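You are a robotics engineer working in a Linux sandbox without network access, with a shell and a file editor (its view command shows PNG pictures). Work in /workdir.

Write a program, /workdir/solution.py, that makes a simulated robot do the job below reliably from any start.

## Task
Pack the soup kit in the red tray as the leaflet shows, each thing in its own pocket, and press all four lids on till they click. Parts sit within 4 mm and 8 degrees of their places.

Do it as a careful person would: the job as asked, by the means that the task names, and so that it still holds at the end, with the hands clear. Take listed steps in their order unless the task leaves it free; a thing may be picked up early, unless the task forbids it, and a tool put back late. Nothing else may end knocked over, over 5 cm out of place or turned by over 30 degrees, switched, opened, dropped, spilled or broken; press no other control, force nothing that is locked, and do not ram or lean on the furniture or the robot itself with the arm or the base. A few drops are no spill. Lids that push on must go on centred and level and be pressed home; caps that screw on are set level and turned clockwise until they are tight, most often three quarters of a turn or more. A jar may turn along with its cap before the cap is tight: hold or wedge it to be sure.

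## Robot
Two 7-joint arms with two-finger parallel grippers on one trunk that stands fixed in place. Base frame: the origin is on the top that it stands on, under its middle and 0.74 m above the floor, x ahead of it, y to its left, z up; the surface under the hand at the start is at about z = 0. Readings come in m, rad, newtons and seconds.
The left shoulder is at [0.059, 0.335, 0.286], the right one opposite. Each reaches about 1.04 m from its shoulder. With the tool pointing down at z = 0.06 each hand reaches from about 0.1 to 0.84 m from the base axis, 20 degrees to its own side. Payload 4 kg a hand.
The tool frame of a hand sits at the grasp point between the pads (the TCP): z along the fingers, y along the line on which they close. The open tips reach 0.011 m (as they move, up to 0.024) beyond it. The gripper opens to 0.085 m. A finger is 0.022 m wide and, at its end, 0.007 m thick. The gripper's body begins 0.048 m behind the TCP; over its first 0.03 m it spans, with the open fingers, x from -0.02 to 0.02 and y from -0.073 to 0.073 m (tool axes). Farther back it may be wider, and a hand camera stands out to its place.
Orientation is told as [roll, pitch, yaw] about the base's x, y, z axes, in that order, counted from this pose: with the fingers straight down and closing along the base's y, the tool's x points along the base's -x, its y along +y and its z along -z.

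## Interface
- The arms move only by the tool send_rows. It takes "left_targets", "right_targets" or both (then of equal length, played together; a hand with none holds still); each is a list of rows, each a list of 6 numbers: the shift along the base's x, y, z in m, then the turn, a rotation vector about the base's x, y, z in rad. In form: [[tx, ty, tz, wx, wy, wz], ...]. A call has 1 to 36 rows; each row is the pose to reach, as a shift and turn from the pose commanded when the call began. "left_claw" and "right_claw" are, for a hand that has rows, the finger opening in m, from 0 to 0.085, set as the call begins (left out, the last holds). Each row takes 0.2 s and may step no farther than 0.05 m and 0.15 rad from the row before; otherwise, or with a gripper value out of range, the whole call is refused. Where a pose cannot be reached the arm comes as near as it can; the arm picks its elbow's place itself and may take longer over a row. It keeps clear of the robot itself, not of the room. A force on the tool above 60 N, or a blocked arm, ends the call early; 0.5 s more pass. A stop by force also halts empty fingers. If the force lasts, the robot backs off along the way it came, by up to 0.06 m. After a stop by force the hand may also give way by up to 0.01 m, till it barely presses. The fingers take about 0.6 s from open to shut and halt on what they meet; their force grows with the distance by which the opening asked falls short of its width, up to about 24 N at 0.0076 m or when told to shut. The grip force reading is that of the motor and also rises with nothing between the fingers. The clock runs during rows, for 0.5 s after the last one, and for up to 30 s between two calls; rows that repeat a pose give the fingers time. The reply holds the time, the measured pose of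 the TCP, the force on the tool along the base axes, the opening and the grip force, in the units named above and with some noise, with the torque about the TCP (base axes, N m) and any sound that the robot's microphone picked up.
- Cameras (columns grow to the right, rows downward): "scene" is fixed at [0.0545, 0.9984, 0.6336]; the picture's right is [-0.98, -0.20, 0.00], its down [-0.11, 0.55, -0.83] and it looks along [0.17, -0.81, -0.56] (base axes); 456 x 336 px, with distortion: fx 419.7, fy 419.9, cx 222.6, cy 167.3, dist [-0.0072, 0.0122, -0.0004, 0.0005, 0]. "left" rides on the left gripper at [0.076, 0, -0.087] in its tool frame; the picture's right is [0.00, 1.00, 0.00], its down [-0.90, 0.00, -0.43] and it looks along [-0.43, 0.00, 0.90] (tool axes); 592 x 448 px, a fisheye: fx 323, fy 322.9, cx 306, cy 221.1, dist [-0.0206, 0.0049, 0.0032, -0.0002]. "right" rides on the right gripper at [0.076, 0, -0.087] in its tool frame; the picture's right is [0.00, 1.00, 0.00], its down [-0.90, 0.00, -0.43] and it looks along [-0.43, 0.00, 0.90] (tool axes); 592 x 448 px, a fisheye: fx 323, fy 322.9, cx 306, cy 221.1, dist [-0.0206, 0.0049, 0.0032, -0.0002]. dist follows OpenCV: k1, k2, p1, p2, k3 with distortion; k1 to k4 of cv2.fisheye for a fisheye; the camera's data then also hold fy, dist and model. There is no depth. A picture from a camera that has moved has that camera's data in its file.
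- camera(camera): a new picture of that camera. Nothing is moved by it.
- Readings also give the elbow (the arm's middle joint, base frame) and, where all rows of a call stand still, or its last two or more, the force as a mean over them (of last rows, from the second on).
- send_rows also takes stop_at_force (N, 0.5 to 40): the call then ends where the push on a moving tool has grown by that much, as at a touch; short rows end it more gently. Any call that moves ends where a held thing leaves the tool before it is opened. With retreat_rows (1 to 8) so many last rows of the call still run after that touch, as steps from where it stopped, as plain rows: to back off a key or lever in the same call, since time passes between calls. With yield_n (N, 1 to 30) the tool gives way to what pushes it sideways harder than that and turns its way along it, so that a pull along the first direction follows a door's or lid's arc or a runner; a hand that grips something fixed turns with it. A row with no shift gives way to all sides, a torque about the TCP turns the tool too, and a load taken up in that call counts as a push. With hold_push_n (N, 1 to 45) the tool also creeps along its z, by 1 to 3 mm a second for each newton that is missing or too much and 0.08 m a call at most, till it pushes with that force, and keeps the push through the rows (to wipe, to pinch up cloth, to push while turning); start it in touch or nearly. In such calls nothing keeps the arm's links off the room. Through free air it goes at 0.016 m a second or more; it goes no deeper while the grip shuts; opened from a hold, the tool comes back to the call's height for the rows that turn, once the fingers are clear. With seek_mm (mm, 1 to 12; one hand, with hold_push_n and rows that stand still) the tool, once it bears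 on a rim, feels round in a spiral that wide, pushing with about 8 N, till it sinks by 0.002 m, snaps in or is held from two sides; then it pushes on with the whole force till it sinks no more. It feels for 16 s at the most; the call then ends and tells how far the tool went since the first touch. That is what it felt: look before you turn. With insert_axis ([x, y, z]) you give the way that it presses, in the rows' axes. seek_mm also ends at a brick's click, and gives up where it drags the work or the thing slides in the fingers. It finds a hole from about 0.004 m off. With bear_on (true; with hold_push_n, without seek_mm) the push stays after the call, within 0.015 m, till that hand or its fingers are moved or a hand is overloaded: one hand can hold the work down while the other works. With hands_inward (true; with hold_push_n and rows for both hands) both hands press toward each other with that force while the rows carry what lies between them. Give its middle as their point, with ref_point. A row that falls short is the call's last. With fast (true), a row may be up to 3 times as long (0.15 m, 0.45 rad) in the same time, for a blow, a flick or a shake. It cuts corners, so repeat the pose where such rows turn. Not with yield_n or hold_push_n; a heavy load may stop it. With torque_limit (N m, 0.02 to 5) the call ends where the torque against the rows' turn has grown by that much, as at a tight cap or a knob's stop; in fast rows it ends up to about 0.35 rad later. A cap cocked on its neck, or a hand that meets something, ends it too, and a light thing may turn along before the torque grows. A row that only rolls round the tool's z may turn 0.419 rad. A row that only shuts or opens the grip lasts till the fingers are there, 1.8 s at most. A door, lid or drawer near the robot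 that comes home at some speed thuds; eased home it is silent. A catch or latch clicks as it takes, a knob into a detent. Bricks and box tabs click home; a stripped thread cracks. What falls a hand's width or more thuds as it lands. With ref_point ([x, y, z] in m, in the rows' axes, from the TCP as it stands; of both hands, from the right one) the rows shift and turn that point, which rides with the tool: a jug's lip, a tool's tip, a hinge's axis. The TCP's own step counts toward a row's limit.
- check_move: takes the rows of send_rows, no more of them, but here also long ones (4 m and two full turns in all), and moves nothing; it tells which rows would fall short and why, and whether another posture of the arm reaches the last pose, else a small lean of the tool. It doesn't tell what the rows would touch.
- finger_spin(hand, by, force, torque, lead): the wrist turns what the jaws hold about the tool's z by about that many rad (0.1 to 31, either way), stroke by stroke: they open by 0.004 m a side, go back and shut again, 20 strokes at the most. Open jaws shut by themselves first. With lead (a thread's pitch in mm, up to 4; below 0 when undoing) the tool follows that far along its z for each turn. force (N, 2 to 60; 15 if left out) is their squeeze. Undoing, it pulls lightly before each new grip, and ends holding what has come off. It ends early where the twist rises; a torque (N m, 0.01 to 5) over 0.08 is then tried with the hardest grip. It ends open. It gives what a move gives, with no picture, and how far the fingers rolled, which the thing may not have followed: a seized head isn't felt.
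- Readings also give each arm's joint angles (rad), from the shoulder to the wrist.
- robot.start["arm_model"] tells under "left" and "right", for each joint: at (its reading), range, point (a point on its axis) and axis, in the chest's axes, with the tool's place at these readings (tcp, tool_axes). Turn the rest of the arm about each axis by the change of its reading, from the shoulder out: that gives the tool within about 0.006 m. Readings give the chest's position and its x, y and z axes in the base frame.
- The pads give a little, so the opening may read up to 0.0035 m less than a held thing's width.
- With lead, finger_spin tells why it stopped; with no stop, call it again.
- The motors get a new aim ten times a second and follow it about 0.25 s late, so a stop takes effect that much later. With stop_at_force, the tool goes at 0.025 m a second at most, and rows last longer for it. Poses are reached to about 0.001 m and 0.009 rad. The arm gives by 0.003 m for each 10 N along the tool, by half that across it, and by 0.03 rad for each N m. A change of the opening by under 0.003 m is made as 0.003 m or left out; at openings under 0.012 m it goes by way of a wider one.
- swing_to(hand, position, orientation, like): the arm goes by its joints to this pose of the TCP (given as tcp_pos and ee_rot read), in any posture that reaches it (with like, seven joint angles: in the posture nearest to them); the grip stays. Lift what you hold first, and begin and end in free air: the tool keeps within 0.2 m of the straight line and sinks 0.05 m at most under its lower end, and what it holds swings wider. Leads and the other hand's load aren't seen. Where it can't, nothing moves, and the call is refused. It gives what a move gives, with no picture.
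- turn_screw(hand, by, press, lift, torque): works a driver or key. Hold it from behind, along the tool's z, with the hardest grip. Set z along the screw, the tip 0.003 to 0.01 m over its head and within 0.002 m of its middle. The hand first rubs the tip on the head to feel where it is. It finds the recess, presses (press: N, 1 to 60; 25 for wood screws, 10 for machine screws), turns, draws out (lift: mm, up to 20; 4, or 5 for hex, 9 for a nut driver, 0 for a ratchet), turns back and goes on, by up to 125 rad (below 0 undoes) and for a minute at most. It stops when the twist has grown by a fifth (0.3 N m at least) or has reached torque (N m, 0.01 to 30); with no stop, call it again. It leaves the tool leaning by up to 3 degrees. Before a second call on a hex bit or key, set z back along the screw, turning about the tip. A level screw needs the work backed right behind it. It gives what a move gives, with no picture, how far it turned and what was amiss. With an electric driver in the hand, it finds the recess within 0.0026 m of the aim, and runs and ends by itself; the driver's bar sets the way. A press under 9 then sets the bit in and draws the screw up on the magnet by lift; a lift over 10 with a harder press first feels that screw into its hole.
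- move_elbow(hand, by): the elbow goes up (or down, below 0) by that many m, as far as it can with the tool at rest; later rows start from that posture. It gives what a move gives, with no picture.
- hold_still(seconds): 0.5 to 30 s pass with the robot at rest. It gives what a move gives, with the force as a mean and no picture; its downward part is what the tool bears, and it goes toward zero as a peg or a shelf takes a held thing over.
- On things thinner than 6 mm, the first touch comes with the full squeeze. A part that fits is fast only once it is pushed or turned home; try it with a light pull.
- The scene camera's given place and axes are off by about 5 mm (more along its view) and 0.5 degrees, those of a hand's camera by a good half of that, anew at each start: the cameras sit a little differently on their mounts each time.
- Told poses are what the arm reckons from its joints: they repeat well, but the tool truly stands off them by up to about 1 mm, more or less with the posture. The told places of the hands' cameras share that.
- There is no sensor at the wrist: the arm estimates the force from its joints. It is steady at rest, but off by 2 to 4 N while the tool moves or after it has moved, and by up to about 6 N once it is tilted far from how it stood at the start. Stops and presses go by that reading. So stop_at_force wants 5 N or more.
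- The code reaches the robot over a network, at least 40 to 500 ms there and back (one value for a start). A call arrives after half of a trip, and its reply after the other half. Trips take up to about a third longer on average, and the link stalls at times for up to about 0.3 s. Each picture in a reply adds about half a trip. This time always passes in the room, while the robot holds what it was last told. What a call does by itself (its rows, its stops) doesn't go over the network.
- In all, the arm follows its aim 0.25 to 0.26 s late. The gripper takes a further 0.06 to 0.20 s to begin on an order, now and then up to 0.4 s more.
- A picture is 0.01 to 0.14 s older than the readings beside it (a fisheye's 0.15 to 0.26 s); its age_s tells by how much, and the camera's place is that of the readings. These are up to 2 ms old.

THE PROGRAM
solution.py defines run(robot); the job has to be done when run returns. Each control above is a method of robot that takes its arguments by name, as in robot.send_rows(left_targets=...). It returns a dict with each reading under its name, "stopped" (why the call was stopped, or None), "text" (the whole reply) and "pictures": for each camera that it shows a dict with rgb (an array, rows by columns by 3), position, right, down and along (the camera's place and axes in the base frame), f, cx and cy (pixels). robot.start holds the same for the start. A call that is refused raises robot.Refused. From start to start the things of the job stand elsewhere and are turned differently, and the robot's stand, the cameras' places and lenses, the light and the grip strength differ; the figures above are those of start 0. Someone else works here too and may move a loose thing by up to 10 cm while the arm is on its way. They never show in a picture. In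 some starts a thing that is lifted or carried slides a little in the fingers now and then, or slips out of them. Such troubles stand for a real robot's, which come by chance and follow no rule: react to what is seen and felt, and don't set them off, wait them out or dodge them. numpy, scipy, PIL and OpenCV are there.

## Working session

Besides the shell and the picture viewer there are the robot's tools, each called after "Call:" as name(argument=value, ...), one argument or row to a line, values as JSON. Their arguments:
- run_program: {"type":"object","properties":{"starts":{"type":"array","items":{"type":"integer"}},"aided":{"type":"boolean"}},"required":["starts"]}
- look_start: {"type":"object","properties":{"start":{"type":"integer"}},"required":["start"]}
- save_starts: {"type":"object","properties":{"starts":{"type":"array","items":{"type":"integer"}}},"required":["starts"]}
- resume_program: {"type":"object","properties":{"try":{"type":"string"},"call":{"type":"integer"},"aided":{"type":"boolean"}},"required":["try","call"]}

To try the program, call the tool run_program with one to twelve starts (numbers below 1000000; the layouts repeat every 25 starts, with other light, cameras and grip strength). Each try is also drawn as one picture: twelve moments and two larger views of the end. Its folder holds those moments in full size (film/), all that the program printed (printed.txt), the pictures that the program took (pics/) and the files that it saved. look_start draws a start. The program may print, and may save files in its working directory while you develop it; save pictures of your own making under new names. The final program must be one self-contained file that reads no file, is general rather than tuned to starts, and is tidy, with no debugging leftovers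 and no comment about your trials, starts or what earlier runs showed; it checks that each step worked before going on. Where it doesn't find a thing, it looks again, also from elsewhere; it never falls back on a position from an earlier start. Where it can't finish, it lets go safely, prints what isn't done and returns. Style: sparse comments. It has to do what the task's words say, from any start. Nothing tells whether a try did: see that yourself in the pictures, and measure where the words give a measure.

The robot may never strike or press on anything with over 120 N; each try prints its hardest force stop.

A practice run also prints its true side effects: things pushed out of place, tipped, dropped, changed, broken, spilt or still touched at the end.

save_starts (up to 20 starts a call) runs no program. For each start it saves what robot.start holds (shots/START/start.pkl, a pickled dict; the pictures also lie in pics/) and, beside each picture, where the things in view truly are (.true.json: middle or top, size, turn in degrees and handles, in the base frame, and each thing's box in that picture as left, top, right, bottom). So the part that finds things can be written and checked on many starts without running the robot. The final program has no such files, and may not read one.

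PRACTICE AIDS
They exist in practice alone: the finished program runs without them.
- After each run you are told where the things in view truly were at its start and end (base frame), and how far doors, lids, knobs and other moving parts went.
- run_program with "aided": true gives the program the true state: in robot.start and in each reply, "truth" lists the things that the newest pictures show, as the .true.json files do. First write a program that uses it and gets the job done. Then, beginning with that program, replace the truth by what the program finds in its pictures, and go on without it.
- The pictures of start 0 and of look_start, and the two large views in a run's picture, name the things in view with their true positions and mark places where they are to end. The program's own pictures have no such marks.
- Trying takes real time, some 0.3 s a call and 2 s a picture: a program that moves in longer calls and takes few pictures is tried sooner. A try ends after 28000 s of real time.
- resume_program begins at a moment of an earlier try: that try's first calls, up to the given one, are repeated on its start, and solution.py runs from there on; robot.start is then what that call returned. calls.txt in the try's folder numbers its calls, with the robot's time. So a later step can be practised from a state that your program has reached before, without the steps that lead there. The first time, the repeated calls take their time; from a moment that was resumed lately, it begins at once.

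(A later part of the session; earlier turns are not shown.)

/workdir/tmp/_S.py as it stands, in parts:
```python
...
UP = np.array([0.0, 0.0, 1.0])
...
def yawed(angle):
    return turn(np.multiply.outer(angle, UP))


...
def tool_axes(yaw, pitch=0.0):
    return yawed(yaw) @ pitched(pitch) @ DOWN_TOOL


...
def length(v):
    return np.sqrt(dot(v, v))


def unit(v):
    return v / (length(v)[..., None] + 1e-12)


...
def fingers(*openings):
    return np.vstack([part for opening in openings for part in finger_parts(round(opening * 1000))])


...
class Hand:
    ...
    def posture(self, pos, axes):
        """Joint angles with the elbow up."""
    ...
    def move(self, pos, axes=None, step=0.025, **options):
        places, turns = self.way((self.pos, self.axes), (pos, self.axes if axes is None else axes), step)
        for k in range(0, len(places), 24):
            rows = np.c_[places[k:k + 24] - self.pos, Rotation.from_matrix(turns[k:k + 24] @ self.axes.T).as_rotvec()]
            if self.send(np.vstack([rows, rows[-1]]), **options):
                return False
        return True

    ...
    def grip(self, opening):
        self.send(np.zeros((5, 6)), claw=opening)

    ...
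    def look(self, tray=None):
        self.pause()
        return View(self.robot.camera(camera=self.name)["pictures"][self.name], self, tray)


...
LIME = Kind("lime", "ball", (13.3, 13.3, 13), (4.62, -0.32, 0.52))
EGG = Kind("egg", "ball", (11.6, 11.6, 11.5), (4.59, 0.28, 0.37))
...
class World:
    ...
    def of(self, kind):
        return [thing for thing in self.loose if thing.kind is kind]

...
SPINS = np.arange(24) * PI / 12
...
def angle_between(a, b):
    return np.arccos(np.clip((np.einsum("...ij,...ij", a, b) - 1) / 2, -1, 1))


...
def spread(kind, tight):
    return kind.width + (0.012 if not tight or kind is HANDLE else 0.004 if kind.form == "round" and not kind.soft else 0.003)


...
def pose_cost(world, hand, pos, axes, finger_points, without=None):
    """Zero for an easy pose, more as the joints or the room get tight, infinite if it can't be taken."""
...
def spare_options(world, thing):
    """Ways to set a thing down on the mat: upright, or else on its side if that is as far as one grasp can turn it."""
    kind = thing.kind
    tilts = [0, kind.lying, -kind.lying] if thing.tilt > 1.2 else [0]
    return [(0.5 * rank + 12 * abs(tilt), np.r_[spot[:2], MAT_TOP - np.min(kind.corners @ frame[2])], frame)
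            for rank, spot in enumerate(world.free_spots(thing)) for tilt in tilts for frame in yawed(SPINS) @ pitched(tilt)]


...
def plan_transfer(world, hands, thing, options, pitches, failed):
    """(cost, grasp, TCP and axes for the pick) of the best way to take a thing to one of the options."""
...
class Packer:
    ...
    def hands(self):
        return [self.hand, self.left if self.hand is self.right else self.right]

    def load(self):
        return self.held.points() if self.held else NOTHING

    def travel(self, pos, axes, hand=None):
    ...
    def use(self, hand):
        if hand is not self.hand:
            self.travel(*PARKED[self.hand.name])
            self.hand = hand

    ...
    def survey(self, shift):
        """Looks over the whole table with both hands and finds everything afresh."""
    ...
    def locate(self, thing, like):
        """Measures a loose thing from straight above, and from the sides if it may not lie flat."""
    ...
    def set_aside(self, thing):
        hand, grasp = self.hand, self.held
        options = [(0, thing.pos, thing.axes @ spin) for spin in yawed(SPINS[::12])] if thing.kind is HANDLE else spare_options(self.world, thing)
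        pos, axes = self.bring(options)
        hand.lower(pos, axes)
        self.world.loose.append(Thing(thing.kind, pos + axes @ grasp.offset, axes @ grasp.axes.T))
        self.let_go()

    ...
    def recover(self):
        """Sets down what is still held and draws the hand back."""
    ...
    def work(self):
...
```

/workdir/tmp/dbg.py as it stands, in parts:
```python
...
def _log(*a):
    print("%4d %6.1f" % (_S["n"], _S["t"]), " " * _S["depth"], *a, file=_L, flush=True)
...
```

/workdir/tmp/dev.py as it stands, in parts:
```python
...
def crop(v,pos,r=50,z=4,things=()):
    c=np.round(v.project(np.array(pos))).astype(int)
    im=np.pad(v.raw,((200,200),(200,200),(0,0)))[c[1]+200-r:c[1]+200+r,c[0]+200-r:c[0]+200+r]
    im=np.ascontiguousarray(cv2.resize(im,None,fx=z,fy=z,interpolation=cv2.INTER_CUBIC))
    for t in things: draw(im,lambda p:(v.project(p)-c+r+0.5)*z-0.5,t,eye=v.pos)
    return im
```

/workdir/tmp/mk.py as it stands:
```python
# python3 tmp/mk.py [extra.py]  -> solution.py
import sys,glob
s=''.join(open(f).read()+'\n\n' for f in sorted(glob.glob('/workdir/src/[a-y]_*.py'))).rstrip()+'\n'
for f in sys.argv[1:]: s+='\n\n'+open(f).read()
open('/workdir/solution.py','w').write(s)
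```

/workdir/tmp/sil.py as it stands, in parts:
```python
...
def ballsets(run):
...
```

```bash
cd /workdir/tmp; cat r3.py; echo ------; cat sil.py; echo ------; cat sil4.py; echo ------; cat sil5.py; echo -----; cat dev.py | head -80; cat rr.sh; python3 - <<'E'
import json,glob
f=sorted(glob.glob('/workdir/shots/0/pics/*.true.json'))[0]
d=json.load(open(f)); 
L=d if isinstance(d,list) else d.get('things',d)
for o in L:
    if 'lime' in str(o) or 'egg' in str(o): print(o)
E
```

```text
def _work(self):
    self.survey(0 * UP)
    for thing in [t for t in self.world.loose if t.kind.form == "ball"]:
        try:
            grasp, pick, direct = self.plan(thing, [k for k, p in enumerate(POCKETS) if p[0] is thing.kind][0], self.hands())
            self.use(grasp.hand)
            self.hand.grip(spread(thing.kind, False))
            self.locate(thing, pick[1])
            for side in ring(6):
                toward = unit(UP + 1.15 * side)
                v = self.look_at(thing.pos, toward)
                _log("BALL", thing.kind.name, list(thing.pos.round(5).tolist()), "miss %.0f" % np.degrees(np.arccos(unit(v.pos - thing.pos) @ toward)), "dist %.0f" % (1000 * length(v.pos - thing.pos)))
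        except Trouble as t:
            print("Trouble", t)
Packer.work = _work
def _run0(robot): Packer(robot).work()
------
from dev import *
import re
def ballsets(run):
    R=Run(run);out=[];cur=None
    for l in open(run+'/log.txt'):
        if ' locate <' in l: cur=None;top=max(n for n in R.meta if n<=int(l.split()[0]))
        m=re.match(r'\s*(\d+).*BALL (.*) \[(.*)\] miss',l)
        if m:
            if cur is None:
                cur=dict(name=m[2],pos=np.array(eval(m[3])),ns=[top]);out.append(cur)
            cur['ns'].append(int(m[1]))
    for c in out:
        c['views']=[R.view(n) for n in c['ns']]
        o=min(c['views'][0].truth,key=lambda o:np.linalg.norm(o['centre']-c['pos']));c['tilt']=o['tilt'];c['yaw']=o['yaw'];c['run']=run.split('start')[1]
        c['kind']=[k for k in KN.values() if k.name==c['name']][0]
    return out
if __name__=='__main__':
    rows=[]
    for s in (1,9,18,21,22,4,14):
        for c in ballsets('/workdir/runs/045_start%d'%s):
            if c['tilt']>3:
                ims=[crop(v,c['pos'],r=40,z=2) for v in c['views']]
                cv2.putText(ims[0],'%s t%d'%(s,c['tilt']),(2,12),0,.4,(255,255,0))
                rows.append(np.hstack(ims+[0*ims[0]]*(7-len(ims))))
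    cv2.imwrite('o.png',np.vstack(rows)[:,:,::-1])
------
from sil import *
import pickle,os
def radii(v,pos,R0,N=72):
    pos=pos.copy()
    for it in range(3):
        ray=S.unit(pos-v.pos);a=S.unit(np.cross(ray,[0.6,0.8,0]));b=np.cross(ray,a)
        u=S.ring(N)[:,:1]*a+S.ring(N)[:,1:2]*b
        s=R0/np.linalg.norm(pos-v.pos);u=u*np.sqrt(1-s*s)-ray*s
        r=R0+np.arange(-0.003,0.0026,0.0001)
        rgb=S.sample(v.rgb,v.project(pos+r[None,:,None]*u[:,None]))
        rgb=(np.roll(rgb,1,0)+2*rgb+np.roll(rgb,-1,0))/4
        t=np.sqrt(rgb)@S.OPPONENTS*[1,2.5,2.5]
        g=np.linalg.norm(t[:,6:]-t[:,:-6],axis=2)
        k=g.argmax(1)
        w=np.clip(g-g.max(1,keepdims=True)*0.6,0,None)*(abs(np.arange(g.shape[1])-k[:,None])<10)
        rr=w@r[3:-3]/w.sum(1)
        A=np.c_[S.ring(N)[:,:2],np.ones(N)];W=np.ones(N)
        for _ in range(10):
            x=np.linalg.lstsq(A*W[:,None],rr*W,rcond=None)[0];W=1/np.sqrt(1+((rr-A@x)/0.0002)**2)
        pos=pos+x[0]*a+x[1]*b
    return u,rr-A@x,g.max(1),pos,x[2]
def tri(views,ps):
    M=np.array([np.eye(3)-np.outer(*[S.unit(p-v.pos)]*2) for v,p in zip(views,ps)])
    x=np.linalg.solve(M.sum(0),np.einsum('nij,nj',M,np.array(ps)))
    return x,np.sqrt(np.mean([S.length(m@(p-x))**2 for m,p in zip(M,ps)]))
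if __name__=='__main__':
  for s in (1,9,18,21,22,4,14):
    for c in ballsets('/workdir/runs/045_start%d'%s):
        r=[radii(v,c['pos'],c['kind'].half[0]) for v in c['views']]
        x,e=tri(c['views'],[q[3] for q in r])
        print(s,c['name'].ljust(10),c['views'][0].hand.name[0],'t%3d'%c['tilt'],'z %.2f'%((x[2]-c['pos'][2]+c['kind'].half[2])*1000),'res %.2f'%(e*1000),'R %.2f'%(1000*np.mean([q[4] for q in r])),(c['pos']*1000).round())
------
from sil4 import *
def cands(tilts=(0,44,76,108,143),N=36):
    out=[(0,0)]+[(t,a) for t in tilts[1:] for a in np.arange(N)*360/N]
    t,a=np.radians(out).T
    return np.array(out),-np.c_[np.sin(t)*np.cos(a),np.sin(t)*np.sin(a),np.cos(t)]
def costs(P,kind,n,alpha=26,prol=0.0,sig=0.00025):
    tot=0
    A=np.c_[S.ring(72)[:,:2],np.ones(72)]
    for u,r,g,pos,R in P:
        c=n@u.T
        # silhouette of a clipped sphere
        ray=S.unit(u.mean(0));e=S.unit(u-u.mean(0))
        dl=np.arcsin(np.clip(n@ray,-1,1))[:,None]-np.arcsin(np.linalg.norm(u.mean(0)))
        m=S.unit(n-np.outer(n@ray,ray))
        half=np.arccos(np.clip(np.cos(np.radians(alpha))/np.cos(dl),-1,1))
        depth=1-np.cos(np.clip(np.radians(alpha)-abs(dl),0,None))
        phi=np.arccos(np.clip(m@e.T,-1,1))
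        model=-R*depth*np.clip(1-(phi/(half+1e-6))**2,0,None)+R*prol*c**2
        d=r-model;W=np.ones(d.shape)
        for _ in range(4):
            x=np.linalg.solve(np.einsum('ki,ia,ib->kab',W,A,A),((W*d)@A)[...,None])[...,0];res=d-x@A.T;W=1/(1+(res/sig)**2)
        tot=tot+np.log1p((res/sig)**2).sum(1)
    return tot
if __name__=='__main__':
  C=[c for s in (1,9,18,21,22,4,14) for c in ballsets('/workdir/runs/045_start%d'%s) if c['kind'] in (S.EGG,S.LIME)]
  for c in C: c['P']=[radii(v,c['pos'],c['kind'].half[0]) for v in c['views']]
  ta,n=cands()
  for alpha,prol in ((26,0.035),(30,0.045)):
    for c in C:
        k=costs(c['P'],c['kind'],n,alpha,prol*(c['kind'] is S.EGG));k=k[0]-k
        print(c['run'].rjust(2),c['name'].ljust(5),'t%3d'%c['tilt'],' | '.join('%3d: %6.1f az %3d'%(t,k[ta[:,0]==t].max(),ta[ta[:,0]==t][k[ta[:,0]==t].argmax(),1]) for t in (44,76,108,143)))
    print()
-----
import sys,glob,types,numpy as np,cv2
sys.path.insert(0,'/workdir/tmp')
from data import pics,sheet
from tab import things as truth
def source(): return ''.join(open(f).read()+'\n\n' for f in sorted(glob.glob('/workdir/src/[a-y]_*.py'))).rstrip()+'\n'
S=types.ModuleType('S');sys.modules['S']=S
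open('/workdir/tmp/_S.py','w').write(source())
exec(compile(source(),'/workdir/tmp/_S.py','exec'),S.__dict__)
CAMAX=np.array([[0,1,0],[-0.9028,0,-0.43],[-0.43,0,0.9028]])
class FakeHand:
    def __init__(s,n): s.name=n;s.mount=np.zeros(7);s.gain=np.ones(3);s.opening=0.085
    def view(s,d,opening=0.085):
        A=np.array([d['right'],d['down'],d['along']]);s.axes=A.T@CAMAX;s.pos=np.array(d['position'])-s.axes@S.CAMERA_AT;s.opening=opening
        return S.View(d,s,None)
RUNS={int(r.split('start')[1]):r for r in glob.glob('/workdir/runs/00[78]_start*')}
def survey(s):
    H={n:FakeHand(n) for n in ('left','right')}
    V=[H[c].view(d) for n,c,d in pics(RUNS[s]) if n]
    t0=S.find_tray(V)
    T=[]
    for n,idx in (('right',(2,3,4,5,6)),('left',(10,11,12,13))):
        T.append(S.fit_tray([V[i] for i in idx],t0,True))
    for v in V: v.mount(v.hand.mount)
    return V,H,t0,T
def u8(a): return np.clip(a,0,255).astype('u1')
def top(a): return np.ascontiguousarray(a[::-1,::-1])
RUNS2={int(r.split('start')[1]):r for r in glob.glob('/workdir/runs/015_start*')}
def views(run):
    H={n:FakeHand(n) for n in ('left','right')}
    return [H[c].view(d) for n,c,d in pics(run) if n],H
KN={'black soup ball':'BLACK_BALL','white fish ball':'WHITE_BALL','small lime':'LIME','braised quail egg':'EGG','fried tofu piece':'TOFU','dumpling':'DUMPLING','white seasoning pot':'WHITE_POT','yellow seasoning pot':'YELLOW_POT','blue seasoning pot':'BLUE_POT','pot lid':'POT_LID'}
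KN={k:getattr(S,v) for k,v in KN.items()}
np.set_printoptions(precision=2,suppress=True,linewidth=200)
def survey2(s):
    V,H=views(RUNS2[s]);t0=S.find_tray(V[:7])
    T=[S.fit_tray([V[i] for i in idx],t0,True) for idx in (range(7,15),range(15,23))]
    for v in V: v.mount(v.hand.mount)
    return V,H,t0,T
def anysurvey(s): return survey2(s) if s in RUNS2 else survey(s)
def draw(im,proj,th,col=(255,255,0),eye=None):
    p,t,w=S.outline(th.kind,th.pos[None],th.axes[None],th.pos+S.UP*5 if eye is None else eye)
    for u in proj(p[0][w[0]>0]): cv2.circle(im,tuple(np.round(u).astype(int)),0,col,-1)
def topview(V,things,f=2,G=None):
    G=G or S.Grid((0.02,-0.42),(0.65,0.68),0.002/f)
    rgb,seen=G.mosaic(V,0.02);im=top(u8(rgb))
    pr=lambda p:(np.array(im.shape[:2])-1-(p[...,:2]-G.lo)/G.step)[...,::-1]
    for t in things:
        draw(im,pr,t);cv2.putText(im,'%s %.2f %d'%(''.join(w[:2] for w in t.kind.name.split()),t.score,np.degrees(t.tilt)),tuple((pr(t.pos)+[-30,-25]).astype(int)),0,.4,(0,0,255))
    return im
import json,os,pickle
def shots(run):
    """call number -> picture file"""
    f=sorted((p for p in glob.glob(run+'/pics/*.png') if not os.path.basename(p).startswith('000')),key=lambda p:int(os.path.basename(p).split('_')[0]))
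    calls=[int(l.split()[0]) for l in open(run+'/calls.txt') if l.split()[-1]=='camera']
    return dict(zip(calls[-len(f):],f))
def pic(f):
    d=json.load(open(f[:-4]+'.json'));d['rgb']=cv2.imread(f)[:,:,::-1].copy();return d
class Run:
    def __init__(s,run):
        s.run=run if '/' in str(run) else glob.glob('/workdir/runs/%03d_*'%int(run))[0]
        s.f=shots(s.run);s.H={n:FakeHand(n) for n in ('left','right')};s.meta={}
        if os.path.exists(s.run+'/views.jsonl'):
            s.meta={m['n']:m for m in map(json.loads,open(s.run+'/views.jsonl'))}
            s.f=dict(zip(s.meta,list(s.f.values())[-len(s.meta):]))
            for m in s.meta.values(): s.H[m['hand']].mount=np.array(m['mount'])
            if not s.H['right'].mount.any():
                V=[s.view(n) for n in list(s.meta)[:16]];S.fit_tray(V[8:16],S.find_tray(V[:8]),True)
        else:
            c=list(s.f);V=[s.view(n) for n in c[:27]];t0=S.find_tray(V[:7])
            for a in (V[7:15],V[15:23]): s.tray=S.fit_tray(a,t0,True)
    def view(s,n,opening=0.085):
        f=s.f[n];h=s.H[f.split('_')[-1][:-4]];d=pic(f)
        if n in s.meta:
            m=s.meta[n];h.pos,h.axes,h.opening,h.gain=np.array(m['pos']),np.array(m['axes']),m['opening'],np.array(m['gain']);v=S.View(d,h,getattr(s,"tray",None))
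            v.truth=m.get('truth')
        else: v=h.view(d,opening)
        v.raw=d['rgb'];return v
def crop(v,pos,r=50,z=4,things=()):
    c=np.round(v.project(np.array(pos))).astype(int)
    im=np.pad(v.raw,((200,200),(200,200),(0,0)))[c[1]+200-r:c[1]+200+r,c[0]+200-r:c[0]+200+r]
#!/bin/bash
# rr.sh NPACKED STOP_AFTER : build a resume harness
cat > /workdir/tmp/r8.py <<X
def _resume(p): p.packed.update(range($1))
_transfer0=Packer.transfer
def _transfer(self,index):
    if index>$2: print("reached", index); raise SystemExit
    _transfer0(self,index)
Packer.transfer=_transfer
X
cd /workdir; python3 tmp/mk.py tmp/dbg.py tmp/r8.py
{'name': 'small lime', 'centre': [0.322, 0.546, 0.013], 'size': [0.028, 0.028, 0.026], 'yaw': -177.0, 'tilt': 108, 'foot_top_z': [-0.007, 0.033], 'box': [322, 93, 345, 116]}
{'name': 'braised quail egg', 'centre': [0.47, 0.497, 0.022], 'size': [0.024, 0.024, 0.023], 'yaw': 121.0, 'tilt': 0, 'foot_top_z': [0.01, 0.033], 'box': [286, 207, 305, 225]}
```

```bash
cd /workdir; cat > tmp/r9.py <<'E'
def _work(self):
    self.survey(0 * UP)
    world = self.world
    for kind in (LIME, EGG):
        try:
            thing = self.taken = world.of(kind)[0]
            pitches = [0, 12, -12, 24, -24]
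            cost, grasp, pick = plan_transfer(world, self.hands(), thing, spare_options(world, thing), pitches, [])
            self.use(grasp.hand)
            self.hand.grip(spread(thing.kind, False))
            self.locate(thing, pick[1])
            if thing.pos[2] < 0.018:
                cost, grasp, pick = plan_transfer(world, [self.hand], thing, spare_options(world, thing), pitches, [])
                self.pick(thing, grasp, *pick)
                self.set_aside(thing)
                thing = world.of(kind)[0]
                self.locate(thing, None)
            hand = self.hand
            hand.grip(0.085)
            poses = [(thing.pos - 0.016 * axes[:, 2], axes) for axes in yawed(SPINS) @ tool_axes(0, -0.38)]
            poses.sort(key=lambda pose: hand.posture(*pose)[6])
            last = None
            for pos, axes in poses:
                c = pose_cost(world, hand, pos, axes, fingers(0.085))
                if c < 6:
                    if last is not None and angle_between(last, axes) < 0.3: hand.move(pos, axes)
                    else: self.travel(pos, axes)
                    last = axes
                    v = hand.look()
                    _log("BALL", thing.kind.name, list(thing.pos.round(5).tolist()), "miss %.0f" % np.degrees(np.arccos(unit(v.pos - thing.pos)[2])), "dist %.0f" % (1000 * length(v.pos - thing.pos)), "cost %.1f" % c)
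                else: _log("skip", c)
        except Trouble as t:
            print("Trouble", t); self.recover()
Packer.work = _work
def _run0(robot): Packer(robot).work()
E
python3 tmp/mk.py tmp/dbg.py tmp/r9.py
```

```text
(no output)
```

Call:
run_program(
  starts=[226,234,229,247,246,239],
  aided=true,
)

```text
start 226: the program ran to its end; ended at 388 s after 235 calls; force stops 0; side effects: none; picture: runs/060_start226/film.png
truly, at the start (base frame, m): black soup ball middle [0.223, 0.283, 0.023], turned -129.0 degrees; black soup ball middle [0.147, 0.288, 0.013], turned -58.0 degrees; black soup ball middle [0.156, 0.461, 0.013], turned 84.0 degrees; white fish ball middle [0.311, 0.334, 0.023], turned -89.0 degrees; white fish ball middle [0.312, 0.407, 0.023], turned -78.0 degrees; white fish ball middle [0.31, 0.479, 0.023], turned -83.0 degrees; fried tofu piece middle [0.391, 0.331, 0.022], turned -115.0 degrees; fried tofu piece middle [0.455, 0.472, 0.022], turned -27.0 degrees; dumpling middle [0.48, 0.366, 0.024], turned -164.0 degrees; dumpling middle [0.458, 0.422, 0.024], turned 5.0 degrees; small lime middle [0.328, 0.566, 0.013], turned 56.0 degrees; braised quail egg middle [0.55, 0.453, 0.011], turned 51.0 degrees; white seasoning pot middle [0.24, 0.209, 0.023], turned -136.0 degrees; yellow seasoning pot middle [0.161, 0.104, 0.013], turned 84.0 degrees; blue seasoning pot middle [0.15, 0.383, 0.013], turned -151.0 degrees; pot lid middle [0.252, -0.064, 0.015], turned 73.0 degrees
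truly, at the end (base frame, m): black soup ball middle [0.223, 0.283, 0.023], turned -129.0 degrees; black soup ball middle [0.147, 0.288, 0.013], turned -58.0 degrees; black soup ball middle [0.156, 0.461, 0.013], turned 84.0 degrees; white fish ball middle [0.311, 0.334, 0.023], turned -89.0 degrees; white fish ball middle [0.312, 0.407, 0.023], turned -78.0 degrees; white fish ball middle [0.31, 0.479, 0.023], turned -83.0 degrees; fried tofu piece middle [0.391, 0.331, 0.022], turned -115.0 degrees; fried tofu piece middle [0.455, 0.472, 0.022], turned -27.0 degrees; dumpling middle [0.48, 0.366, 0.024], turned -164.0 degrees; dumpling middle [0.458, 0.422, 0.024], turned 5.0 degrees; small lime middle [0.371, 0.439, 0.023], turned 55.0 degrees; braised quail egg middle [0.401, 0.389, 0.021], turned 49.0 degrees; white seasoning pot middle [0.24, 0.209, 0.023], turned -136.0 degrees; yellow seasoning pot middle [0.161, 0.104, 0.013], turned 84.0 degrees; blue seasoning pot middle [0.15, 0.383, 0.013], turned -151.0 degrees; pot lid middle [0.252, -0.064, 0.015], turned 73.0 degrees
calls 235 t 387.9 cpu 42

start 234: the program ran to its end; ended at 445 s after 260 calls; force stops 0; side effects: none; picture: runs/060_start234/film.png
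truly, at the start (base frame, m): black soup ball middle [0.262, 0.171, 0.023], turned 116.0 degrees; black soup ball middle [0.162, 0.33, 0.013], turned -155.0 degrees; black soup ball middle [0.229, 0.482, 0.023], turned -78.0 degrees; white fish ball middle [0.311, 0.335, 0.023], turned -89.0 degrees; white fish ball middle [0.312, 0.408, 0.023], turned -78.0 degrees; white fish ball middle [0.134, 0.493, 0.013], turned 24.0 degrees; fried tofu piece middle [0.391, 0.331, 0.022], turned -115.0 degrees; fried tofu piece middle [0.484, 0.516, 0.022], turned 97.0 degrees; dumpling middle [0.49, 0.323, 0.024], turned -74.0 degrees; dumpling middle [0.403, 0.41, 0.024], turned 77.0 degrees; small lime middle [0.348, 0.592, 0.013], turned -175.0 degrees; braised quail egg middle [0.574, 0.419, 0.012], turned -97.0 degrees; white seasoning pot middle [0.171, 0.419, 0.013], turned 71.0 degrees; yellow seasoning pot middle [0.213, 0.064, 0.023], turned 125.0 degrees; blue seasoning pot middle [0.183, 0.264, 0.02], turned -49.0 degrees; pot lid middle [0.216, -0.019, 0.015], turned 178.0 degrees
truly, at the end (base frame, m): black soup ball middle [0.262, 0.171, 0.023], turned 116.0 degrees; black soup ball middle [0.162, 0.33, 0.013], turned -155.0 degrees; black soup ball middle [0.229, 0.482, 0.023], turned -78.0 degrees; white fish ball middle [0.311, 0.335, 0.023], turned -89.0 degrees; white fish ball middle [0.312, 0.408, 0.023], turned -78.0 degrees; white fish ball middle [0.134, 0.493, 0.013], turned 24.0 degrees; fried tofu piece middle [0.391, 0.331, 0.022], turned -115.0 degrees; fried tofu piece middle [0.484, 0.516, 0.022], turned 97.0 degrees; dumpling middle [0.49, 0.323, 0.024], turned -74.0 degrees; dumpling middle [0.403, 0.41, 0.024], turned 77.0 degrees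; small lime middle [0.36, 0.459, 0.023], turned -174.0 degrees; braised quail egg middle [0.469, 0.44, 0.022], turned -95.0 degrees; white seasoning pot middle [0.171, 0.419, 0.013], turned 71.0 degrees; yellow seasoning pot middle [0.213, 0.064, 0.023], turned 125.0 degrees; blue seasoning pot middle [0.183, 0.264, 0.02], turned -49.0 degrees; pot lid middle [0.216, -0.019, 0.015], turned 178.0 degrees
calls 260 t 444.9 cpu 43

start 229: the program ran to its end; ended at 420 s after 235 calls; force stops 0; side effects: none; picture: runs/060_start229/film.png
truly, at the start (base frame, m): black soup ball middle [0.245, 0.222, 0.023], turned 147.0 degrees; black soup ball middle [0.139, 0.264, 0.013], turned 106.0 degrees; black soup ball middle [0.15, 0.337, 0.013], turned -159.0 degrees; white fish ball middle [0.311, 0.335, 0.023], turned -89.0 degrees; white fish ball middle [0.312, 0.408, 0.023], turned -78.0 degrees; white fish ball middle [0.31, 0.479, 0.023], turned -83.0 degrees; fried tofu piece middle [0.391, 0.331, 0.022], turned -115.0 degrees; fried tofu piece middle [0.525, 0.42, 0.018], turned 176.0 degrees; dumpling middle [0.477, 0.361, 0.024], turned 132.0 degrees; dumpling middle [0.465, 0.414, 0.024], turned -2.0 degrees; small lime middle [0.369, 0.534, 0.013], turned -173.0 degrees; braised quail egg middle [0.489, 0.485, 0.022], turned -37.0 degrees; white seasoning pot middle [0.172, 0.2, 0.013], turned 44.0 degrees; yellow seasoning pot middle [0.131, -0.04, 0.013], turned 172.0 degrees; blue seasoning pot middle [0.244, 0.491, 0.023], turned -29.0 degrees; pot lid middle [0.134, 0.117, 0.005], turned -100.0 degrees
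truly, at the end (base frame, m): black soup ball middle [0.245, 0.222, 0.023], turned 147.0 degrees; black soup ball middle [0.139, 0.264, 0.013], turned 106.0 degrees; black soup ball middle [0.15, 0.337, 0.013], turned -159.0 degrees; white fish ball middle [0.311, 0.335, 0.023], turned -89.0 degrees; white fish ball middle [0.312, 0.408, 0.023], turned -78.0 degrees; white fish ball middle [0.31, 0.479, 0.023], turned -83.0 degrees; fried tofu piece middle [0.391, 0.331, 0.022], turned -115.0 degrees; fried tofu piece middle [0.525, 0.42, 0.018], turned 176.0 degrees; dumpling middle [0.477, 0.361, 0.024], turned 132.0 degrees; dumpling middle [0.465, 0.414, 0.024], turned -2.0 degrees; small lime middle [0.37, 0.44, 0.023], turned -172.0 degrees; braised quail egg middle [0.489, 0.485, 0.022], turned -37.0 degrees; white seasoning pot middle [0.172, 0.2, 0.013], turned 44.0 degrees; yellow seasoning pot middle [0.131, -0.04, 0.013], turned 172.0 degrees; blue seasoning pot middle [0.244, 0.491, 0.023], turned -29.0 degrees; pot lid middle [0.134, 0.117, 0.005], turned -100.0 degrees
calls 235 t 418.9 cpu 43

start 247: the program ran to its end; ended at 423 s after 242 calls; force stops 0; side effects: none; picture: runs/060_start247/film.png
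truly, at the start (base frame, m): black soup ball middle [0.296, 0.247, 0.023], turned 165.0 degrees; black soup ball middle [0.229, 0.307, 0.023], turned -93.0 degrees; black soup ball middle [0.23, 0.382, 0.023], turned -78.0 degrees; white fish ball middle [0.136, 0.1, 0.013], turned 92.0 degrees; white fish ball middle [0.312, 0.307, 0.023], turned -78.0 degrees; white fish ball middle [0.31, 0.379, 0.023], turned -83.0 degrees; fried tofu piece middle [0.38, 0.25, 0.022], turned -115.0 degrees; fried tofu piece middle [0.474, 0.357, 0.022], turned 175.0 degrees; dumpling middle [0.454, 0.27, 0.024], turned -116.0 degrees; dumpling middle [0.479, 0.455, 0.014], turned 171.0 degrees; small lime middle [0.178, 0.429, 0.013], turned 71.0 degrees; braised quail egg middle [0.53, 0.312, 0.011], turned -131.0 degrees; white seasoning pot middle [0.165, 0.262, 0.013], turned -133.0 degrees; yellow seasoning pot middle [0.198, 0.053, 0.023], turned -15.0 degrees; blue seasoning pot middle [0.173, 0.172, 0.013], turned 99.0 degrees; pot lid middle [0.144, -0.054, 0.005], turned -149.0 degrees
truly, at the end (base frame, m): black soup ball middle [0.296, 0.247, 0.023], turned 165.0 degrees; black soup ball middle [0.229, 0.307, 0.023], turned -93.0 degrees; black soup ball middle [0.23, 0.382, 0.023], turned -78.0 degrees; white fish ball middle [0.136, 0.1, 0.013], turned 92.0 degrees; white fish ball middle [0.312, 0.307, 0.023], turned -78.0 degrees; white fish ball middle [0.31, 0.379, 0.023], turned -83.0 degrees; fried tofu piece middle [0.38, 0.25, 0.022], turned -115.0 degrees; fried tofu piece middle [0.474, 0.357, 0.022], turned 175.0 degrees; dumpling middle [0.454, 0.27, 0.024], turned -116.0 degrees; dumpling middle [0.479, 0.455, 0.014], turned 171.0 degrees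; small lime middle [0.37, 0.339, 0.023], turned 73.0 degrees; braised quail egg middle [0.239, 0.15, 0.021], turned -130.0 degrees; white seasoning pot middle [0.165, 0.262, 0.013], turned -133.0 degrees; yellow seasoning pot middle [0.198, 0.053, 0.023], turned -15.0 degrees; blue seasoning pot middle [0.173, 0.172, 0.013], turned 99.0 degrees; tray lid middle [0.411, -0.24, 0.027], turned 91.0 degrees
calls 242 t 422.8 cpu 71

start 246: the program ran to its end; ended at 455 s after 246 calls; force stops 0; side effects: none; picture: runs/060_start246/film.png
truly, at the start (base frame, m): black soup ball middle [0.258, 0.309, 0.023], turned -101.0 degrees; black soup ball middle [0.137, 0.475, 0.013], turned -84.0 degrees; black soup ball middle [0.155, 0.311, 0.013], turned -162.0 degrees; white fish ball middle [0.152, 0.182, 0.013], turned -178.0 degrees; white fish ball middle [0.312, 0.408, 0.023], turned -78.0 degrees; white fish ball middle [0.31, 0.479, 0.023], turned -83.0 degrees; fried tofu piece middle [0.391, 0.331, 0.022], turned -115.0 degrees; fried tofu piece middle [0.502, 0.534, 0.017], turned -98.0 degrees; dumpling middle [0.491, 0.328, 0.024], turned 131.0 degrees; dumpling middle [0.544, 0.464, 0.014], turned 101.0 degrees; small lime middle [0.312, 0.553, 0.013], turned 155.0 degrees; braised quail egg middle [0.438, 0.486, 0.022], turned -93.0 degrees; white seasoning pot middle [0.168, 0.249, 0.013], turned -75.0 degrees; yellow seasoning pot middle [0.179, -0.078, 0.018], turned 160.0 degrees; blue seasoning pot middle [0.146, 0.397, 0.013], turned 168.0 degrees; pot lid middle [0.119, 0.032, 0.005], turned 117.0 degrees
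truly, at the end (base frame, m): black soup ball middle [0.258, 0.309, 0.023], turned -101.0 degrees; black soup ball middle [0.137, 0.475, 0.013], turned -84.0 degrees; black soup ball middle [0.155, 0.311, 0.013], turned -162.0 degrees; white fish ball middle [0.152, 0.182, 0.013], turned -178.0 degrees; white fish ball middle [0.312, 0.408, 0.023], turned -78.0 degrees; white fish ball middle [0.31, 0.479, 0.023], turned -83.0 degrees; fried tofu piece middle [0.391, 0.331, 0.022], turned -115.0 degrees; fried tofu piece middle [0.502, 0.534, 0.017], turned -98.0 degrees; dumpling middle [0.491, 0.328, 0.024], turned 131.0 degrees; dumpling middle [0.544, 0.464, 0.014], turned 101.0 degrees; small lime middle [0.371, 0.44, 0.023], turned 155.0 degrees; braised quail egg middle [0.438, 0.486, 0.022], turned -93.0 degrees; white seasoning pot middle [0.168, 0.249, 0.013], turned -75.0 degrees; yellow seasoning pot middle [0.179, -0.078, 0.018], turned 160.0 degrees; blue seasoning pot middle [0.146, 0.397, 0.013], turned 168.0 degrees; pot lid middle [0.119, 0.032, 0.005], turned 117.0 degrees
tions):
       ~~~~~~~~~^^^^^^^^^^^^^^^^^^^^^^^^^^^^^^^^^^^^^^^^
  File "solution.py", line 380, in send
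    stopped = self.read(self.robot.send_rows(**options))["stopped"]
                        ~~~~~~~~~~~~~~~~~~~~^^^^^^^^^^^
  File "solution.py", line 1579, in call
    try: rep = getattr(s.r, name)(**k)
               ~~~~~~~~~~~~~~~~~~^^^^^
           ~~~~~~~~~~~~^^
Refused: row 1 steps farther than a row can; nothing moved

calls 246 t 455.0 cpu 56

start 239: the program ran to its end; ended at 380 s after 235 calls; force stops 0; side effects: none; picture: runs/060_start239/film.png
truly, at the start (base frame, m): black soup ball middle [0.137, 0.28, 0.013], turned 105.0 degrees; black soup ball middle [0.229, 0.407, 0.023], turned -93.0 degrees; black soup ball middle [0.23, 0.482, 0.023], turned -78.0 degrees; white fish ball middle [0.311, 0.334, 0.023], turned -89.0 degrees; white fish ball middle [0.152, 0.445, 0.013], turned -135.0 degrees; white fish ball middle [0.156, 0.342, 0.013], turned -36.0 degrees; fried tofu piece middle [0.38, 0.339, 0.022], turned 159.0 degrees; fried tofu piece middle [0.391, 0.404, 0.022], turned -99.0 degrees; dumpling middle [0.473, 0.33, 0.024], turned -91.0 degrees; dumpling middle [0.507, 0.424, 0.024], turned 66.0 degrees; small lime middle [0.384, 0.461, 0.023], turned 123.0 degrees; braised quail egg middle [0.543, 0.518, 0.011], turned 76.0 degrees; white seasoning pot middle [0.227, 0.22, 0.023], turned 141.0 degrees; yellow seasoning pot middle [0.221, 0.074, 0.023], turned -74.0 degrees; blue seasoning pot middle [0.138, 0.188, 0.013], turned -91.0 degrees; pot lid middle [0.254, -0.115, 0.015], turned -96.0 degrees
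truly, at the end (base frame, m): black soup ball middle [0.137, 0.28, 0.013], turned 105.0 degrees; black soup ball middle [0.229, 0.407, 0.023], turned -93.0 degrees; black soup ball middle [0.23, 0.482, 0.023], turned -78.0 degrees; white fish ball middle [0.311, 0.334, 0.023], turned -89.0 degrees; white fish ball middle [0.152, 0.445, 0.013], turned -135.0 degrees; white fish ball middle [0.156, 0.342, 0.013], turned -36.0 degrees; fried tofu piece middle [0.38, 0.339, 0.022], turned 159.0 degrees; fried tofu piece middle [0.391, 0.404, 0.022], turned -99.0 degrees; dumpling middle [0.473, 0.33, 0.024], turned -91.0 degrees; dumpling middle [0.507, 0.424, 0.024], turned 66.0 degrees; small lime middle [0.384, 0.461, 0.023], turned 123.0 degrees; braised quail egg middle [0.451, 0.459, 0.021], turned 75.0 degrees; white seasoning pot middle [0.227, 0.22, 0.023], turned 141.0 degrees; yellow seasoning pot middle [0.221, 0.074, 0.023], turned -74.0 degrees; blue seasoning pot middle [0.138, 0.188, 0.013], turned -91.0 degrees; pot lid middle [0.254, -0.115, 0.015], turned -96.0 degrees
calls 235 t 379.8 cpu 38
```

```bash
cd /workdir; grep -nE "REFUSED|skip|ROUTE" runs/060_*/log.txt | cut -c1-250 | head -30; grep -B8 -A22 REFUSED runs/060_start246/log.txt | cut -c1-200; tail -3 runs/060_start246/calls.txt | cut -c1-400
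```

```text
runs/060_start226/log.txt:25: 119  237.1  skip inf
runs/060_start226/log.txt:26: 119  237.1  skip inf
runs/060_start226/log.txt:27: 119  237.1  skip inf
runs/060_start226/log.txt:28: 119  237.1  skip 6.656494549155714
runs/060_start226/log.txt:31: 127  247.8  skip 9.966496837428254
runs/060_start226/log.txt:44: 171  291.4  skip 12.60923713584109
runs/060_start226/log.txt:45: 171  291.4  skip inf
runs/060_start226/log.txt:46: 171  291.4  skip inf
runs/060_start226/log.txt:47: 171  291.4  skip inf
runs/060_start226/log.txt:48: 171  291.4  skip inf
runs/060_start226/log.txt:69: 200  340.6  skip inf
runs/060_start226/log.txt:70: 200  340.6  skip inf
runs/060_start226/log.txt:71: 200  340.6  skip inf
runs/060_start226/log.txt:72: 200  340.6  skip inf
runs/060_start226/log.txt:73: 200  340.6  skip inf
runs/060_start226/log.txt:78: 218  365.6  skip inf
runs/060_start226/log.txt:79: 218  365.6  skip inf
runs/060_start226/log.txt:80: 218  365.6  skip 10.764837410483235
runs/060_start226/log.txt:81: 218  365.6  skip inf
runs/060_start226/log.txt:82: 218  365.6  skip inf
runs/060_start226/log.txt:83: 218  365.6  skip inf
runs/060_start226/log.txt:85: 224  377.6  skip inf
runs/060_start226/log.txt:86: 224  377.6  skip inf
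runs/060_start226/log.txt:90: 235  387.9  skip inf
runs/060_start226/log.txt:91: 235  387.9  skip inf
runs/060_start226/log.txt:92: 235  387.9  skip inf
runs/060_start229/log.txt:24: 112  257.5  skip inf
runs/060_start229/log.txt:25: 112  257.5  skip inf
runs/060_start229/log.txt:26: 112  257.5  skip inf
runs/060_start229/log.txt:30: 122  269.5  skip 10.596392023948951
 221  419.8  BALL egg [0.43762, 0.4869, 0.0215] miss 57 dist 131 cost 0.0
 224  423.2  BALL egg [0.43762, 0.4869, 0.0215] miss 57 dist 131 cost 0.0
 227  426.5  BALL egg [0.43762, 0.4869, 0.0215] miss 57 dist 131 cost 0.0
 230  429.8  BALL egg [0.43762, 0.4869, 0.0215] miss 57 dist 131 cost 0.0
 233  433.3  BALL egg [0.43762, 0.4869, 0.0215] miss 57 dist 130 cost 0.0
 236  436.6  BALL egg [0.43762, 0.4869, 0.0215] miss 57 dist 131 cost 0.0
 239  439.9  BALL egg [0.43762, 0.4869, 0.0215] miss 57 dist 131 cost 0.8
 244  448.7  BALL egg [0.43762, 0.4869, 0.0215] miss 57 dist 130 cost 0.7
 246  455.0  REFUSED send_rows row 1 steps farther than a row can; nothing moved
 246  455.0  Traceback (most recent call last):
  File "solution.py", line 1624, in run
    try: _run0(_Robot(robot))
         ~~~~~^^^^^^^^^^^^^^^
  File "solution.py", line 1664, in _run0
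    def _run0(robot): Packer(robot).work()
                      ~~~~~~~~~~~~~~~~~~^^
  File "solution.py", line 1656, in _work
    else: self.travel(pos, axes)
          ~~~~~~~~~~~^^^^^^^^^^^
  File "solution.py", line 1100, in travel
    hand.move(*stop, step=0.02 if self.held else 0.035)
    ~~~~~~~~~^^^^^^^^^^^^^^^^^^^^^^^^^^^^^^^^^^^^^^^^^^
  File "solution.py", line 389, in move
    if self.send(np.vstack([rows, rows[-1]]), **options):
       ~~~~~~~~~^^^^^^^^^^^^^^^^^^^^^^^^^^^^^^^^^^^^^^^^
  File "solution.py", line 380, in send
    stopped = self.read(self.robot.send_rows(**options))["stopped"]
                        ~~~~~~~~~~~~~~~~~~~~^^^^^^^^^^^
  File "solution.py", line 1579, in call
    try: rep = getattr(s.r, name)(**k)
               ~~~~~~~~~~~~~~~~~~^^^^^
243 448.7 s send_rows
244 449.0 s camera
245 455.0 s send_rows
```

```bash
cd /workdir/tmp; cat > b1.py <<'E'
from sil import *
import glob
def allsets(pat='060'):
    C=[]
    for r in sorted(glob.glob('/workdir/runs/%s_*'%pat)):
        for c in ballsets(r):
            c['views']=c['views'][1:]; C.append(c)
    return C
if __name__=='__main__':
    rows=[]
    for c in allsets():
        print(c['run'],c['name'],c['tilt'],c['yaw'],len(c['views']))
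        ims=[crop(v,c['pos'],r=52,z=1) for v in c['views'][::2]]
        cv2.putText(ims[0],'%s t%d'%(c['run'],c['tilt']),(2,12),0,.4,(255,255,0))
        rows.append(np.hstack(ims+[0*ims[0]]*(12-len(ims))))
    cv2.imwrite('o.png',np.vstack(rows)[:,:,::-1])
E
python3 b1.py
```

```text
226 lime 143 55.0 14
226 egg 142 49.0 8
229 lime 44 -172.0 15
229 egg 0 -37.0 18
234 lime 76 -174.0 14
234 egg 45 -95.0 14
239 lime 0 123.0 14
239 egg 107 75.0 14
246 lime 108 155.0 15
246 egg 0 -93.0 16
247 lime 0 73.0 10
247 egg 76 -130.0 15
```

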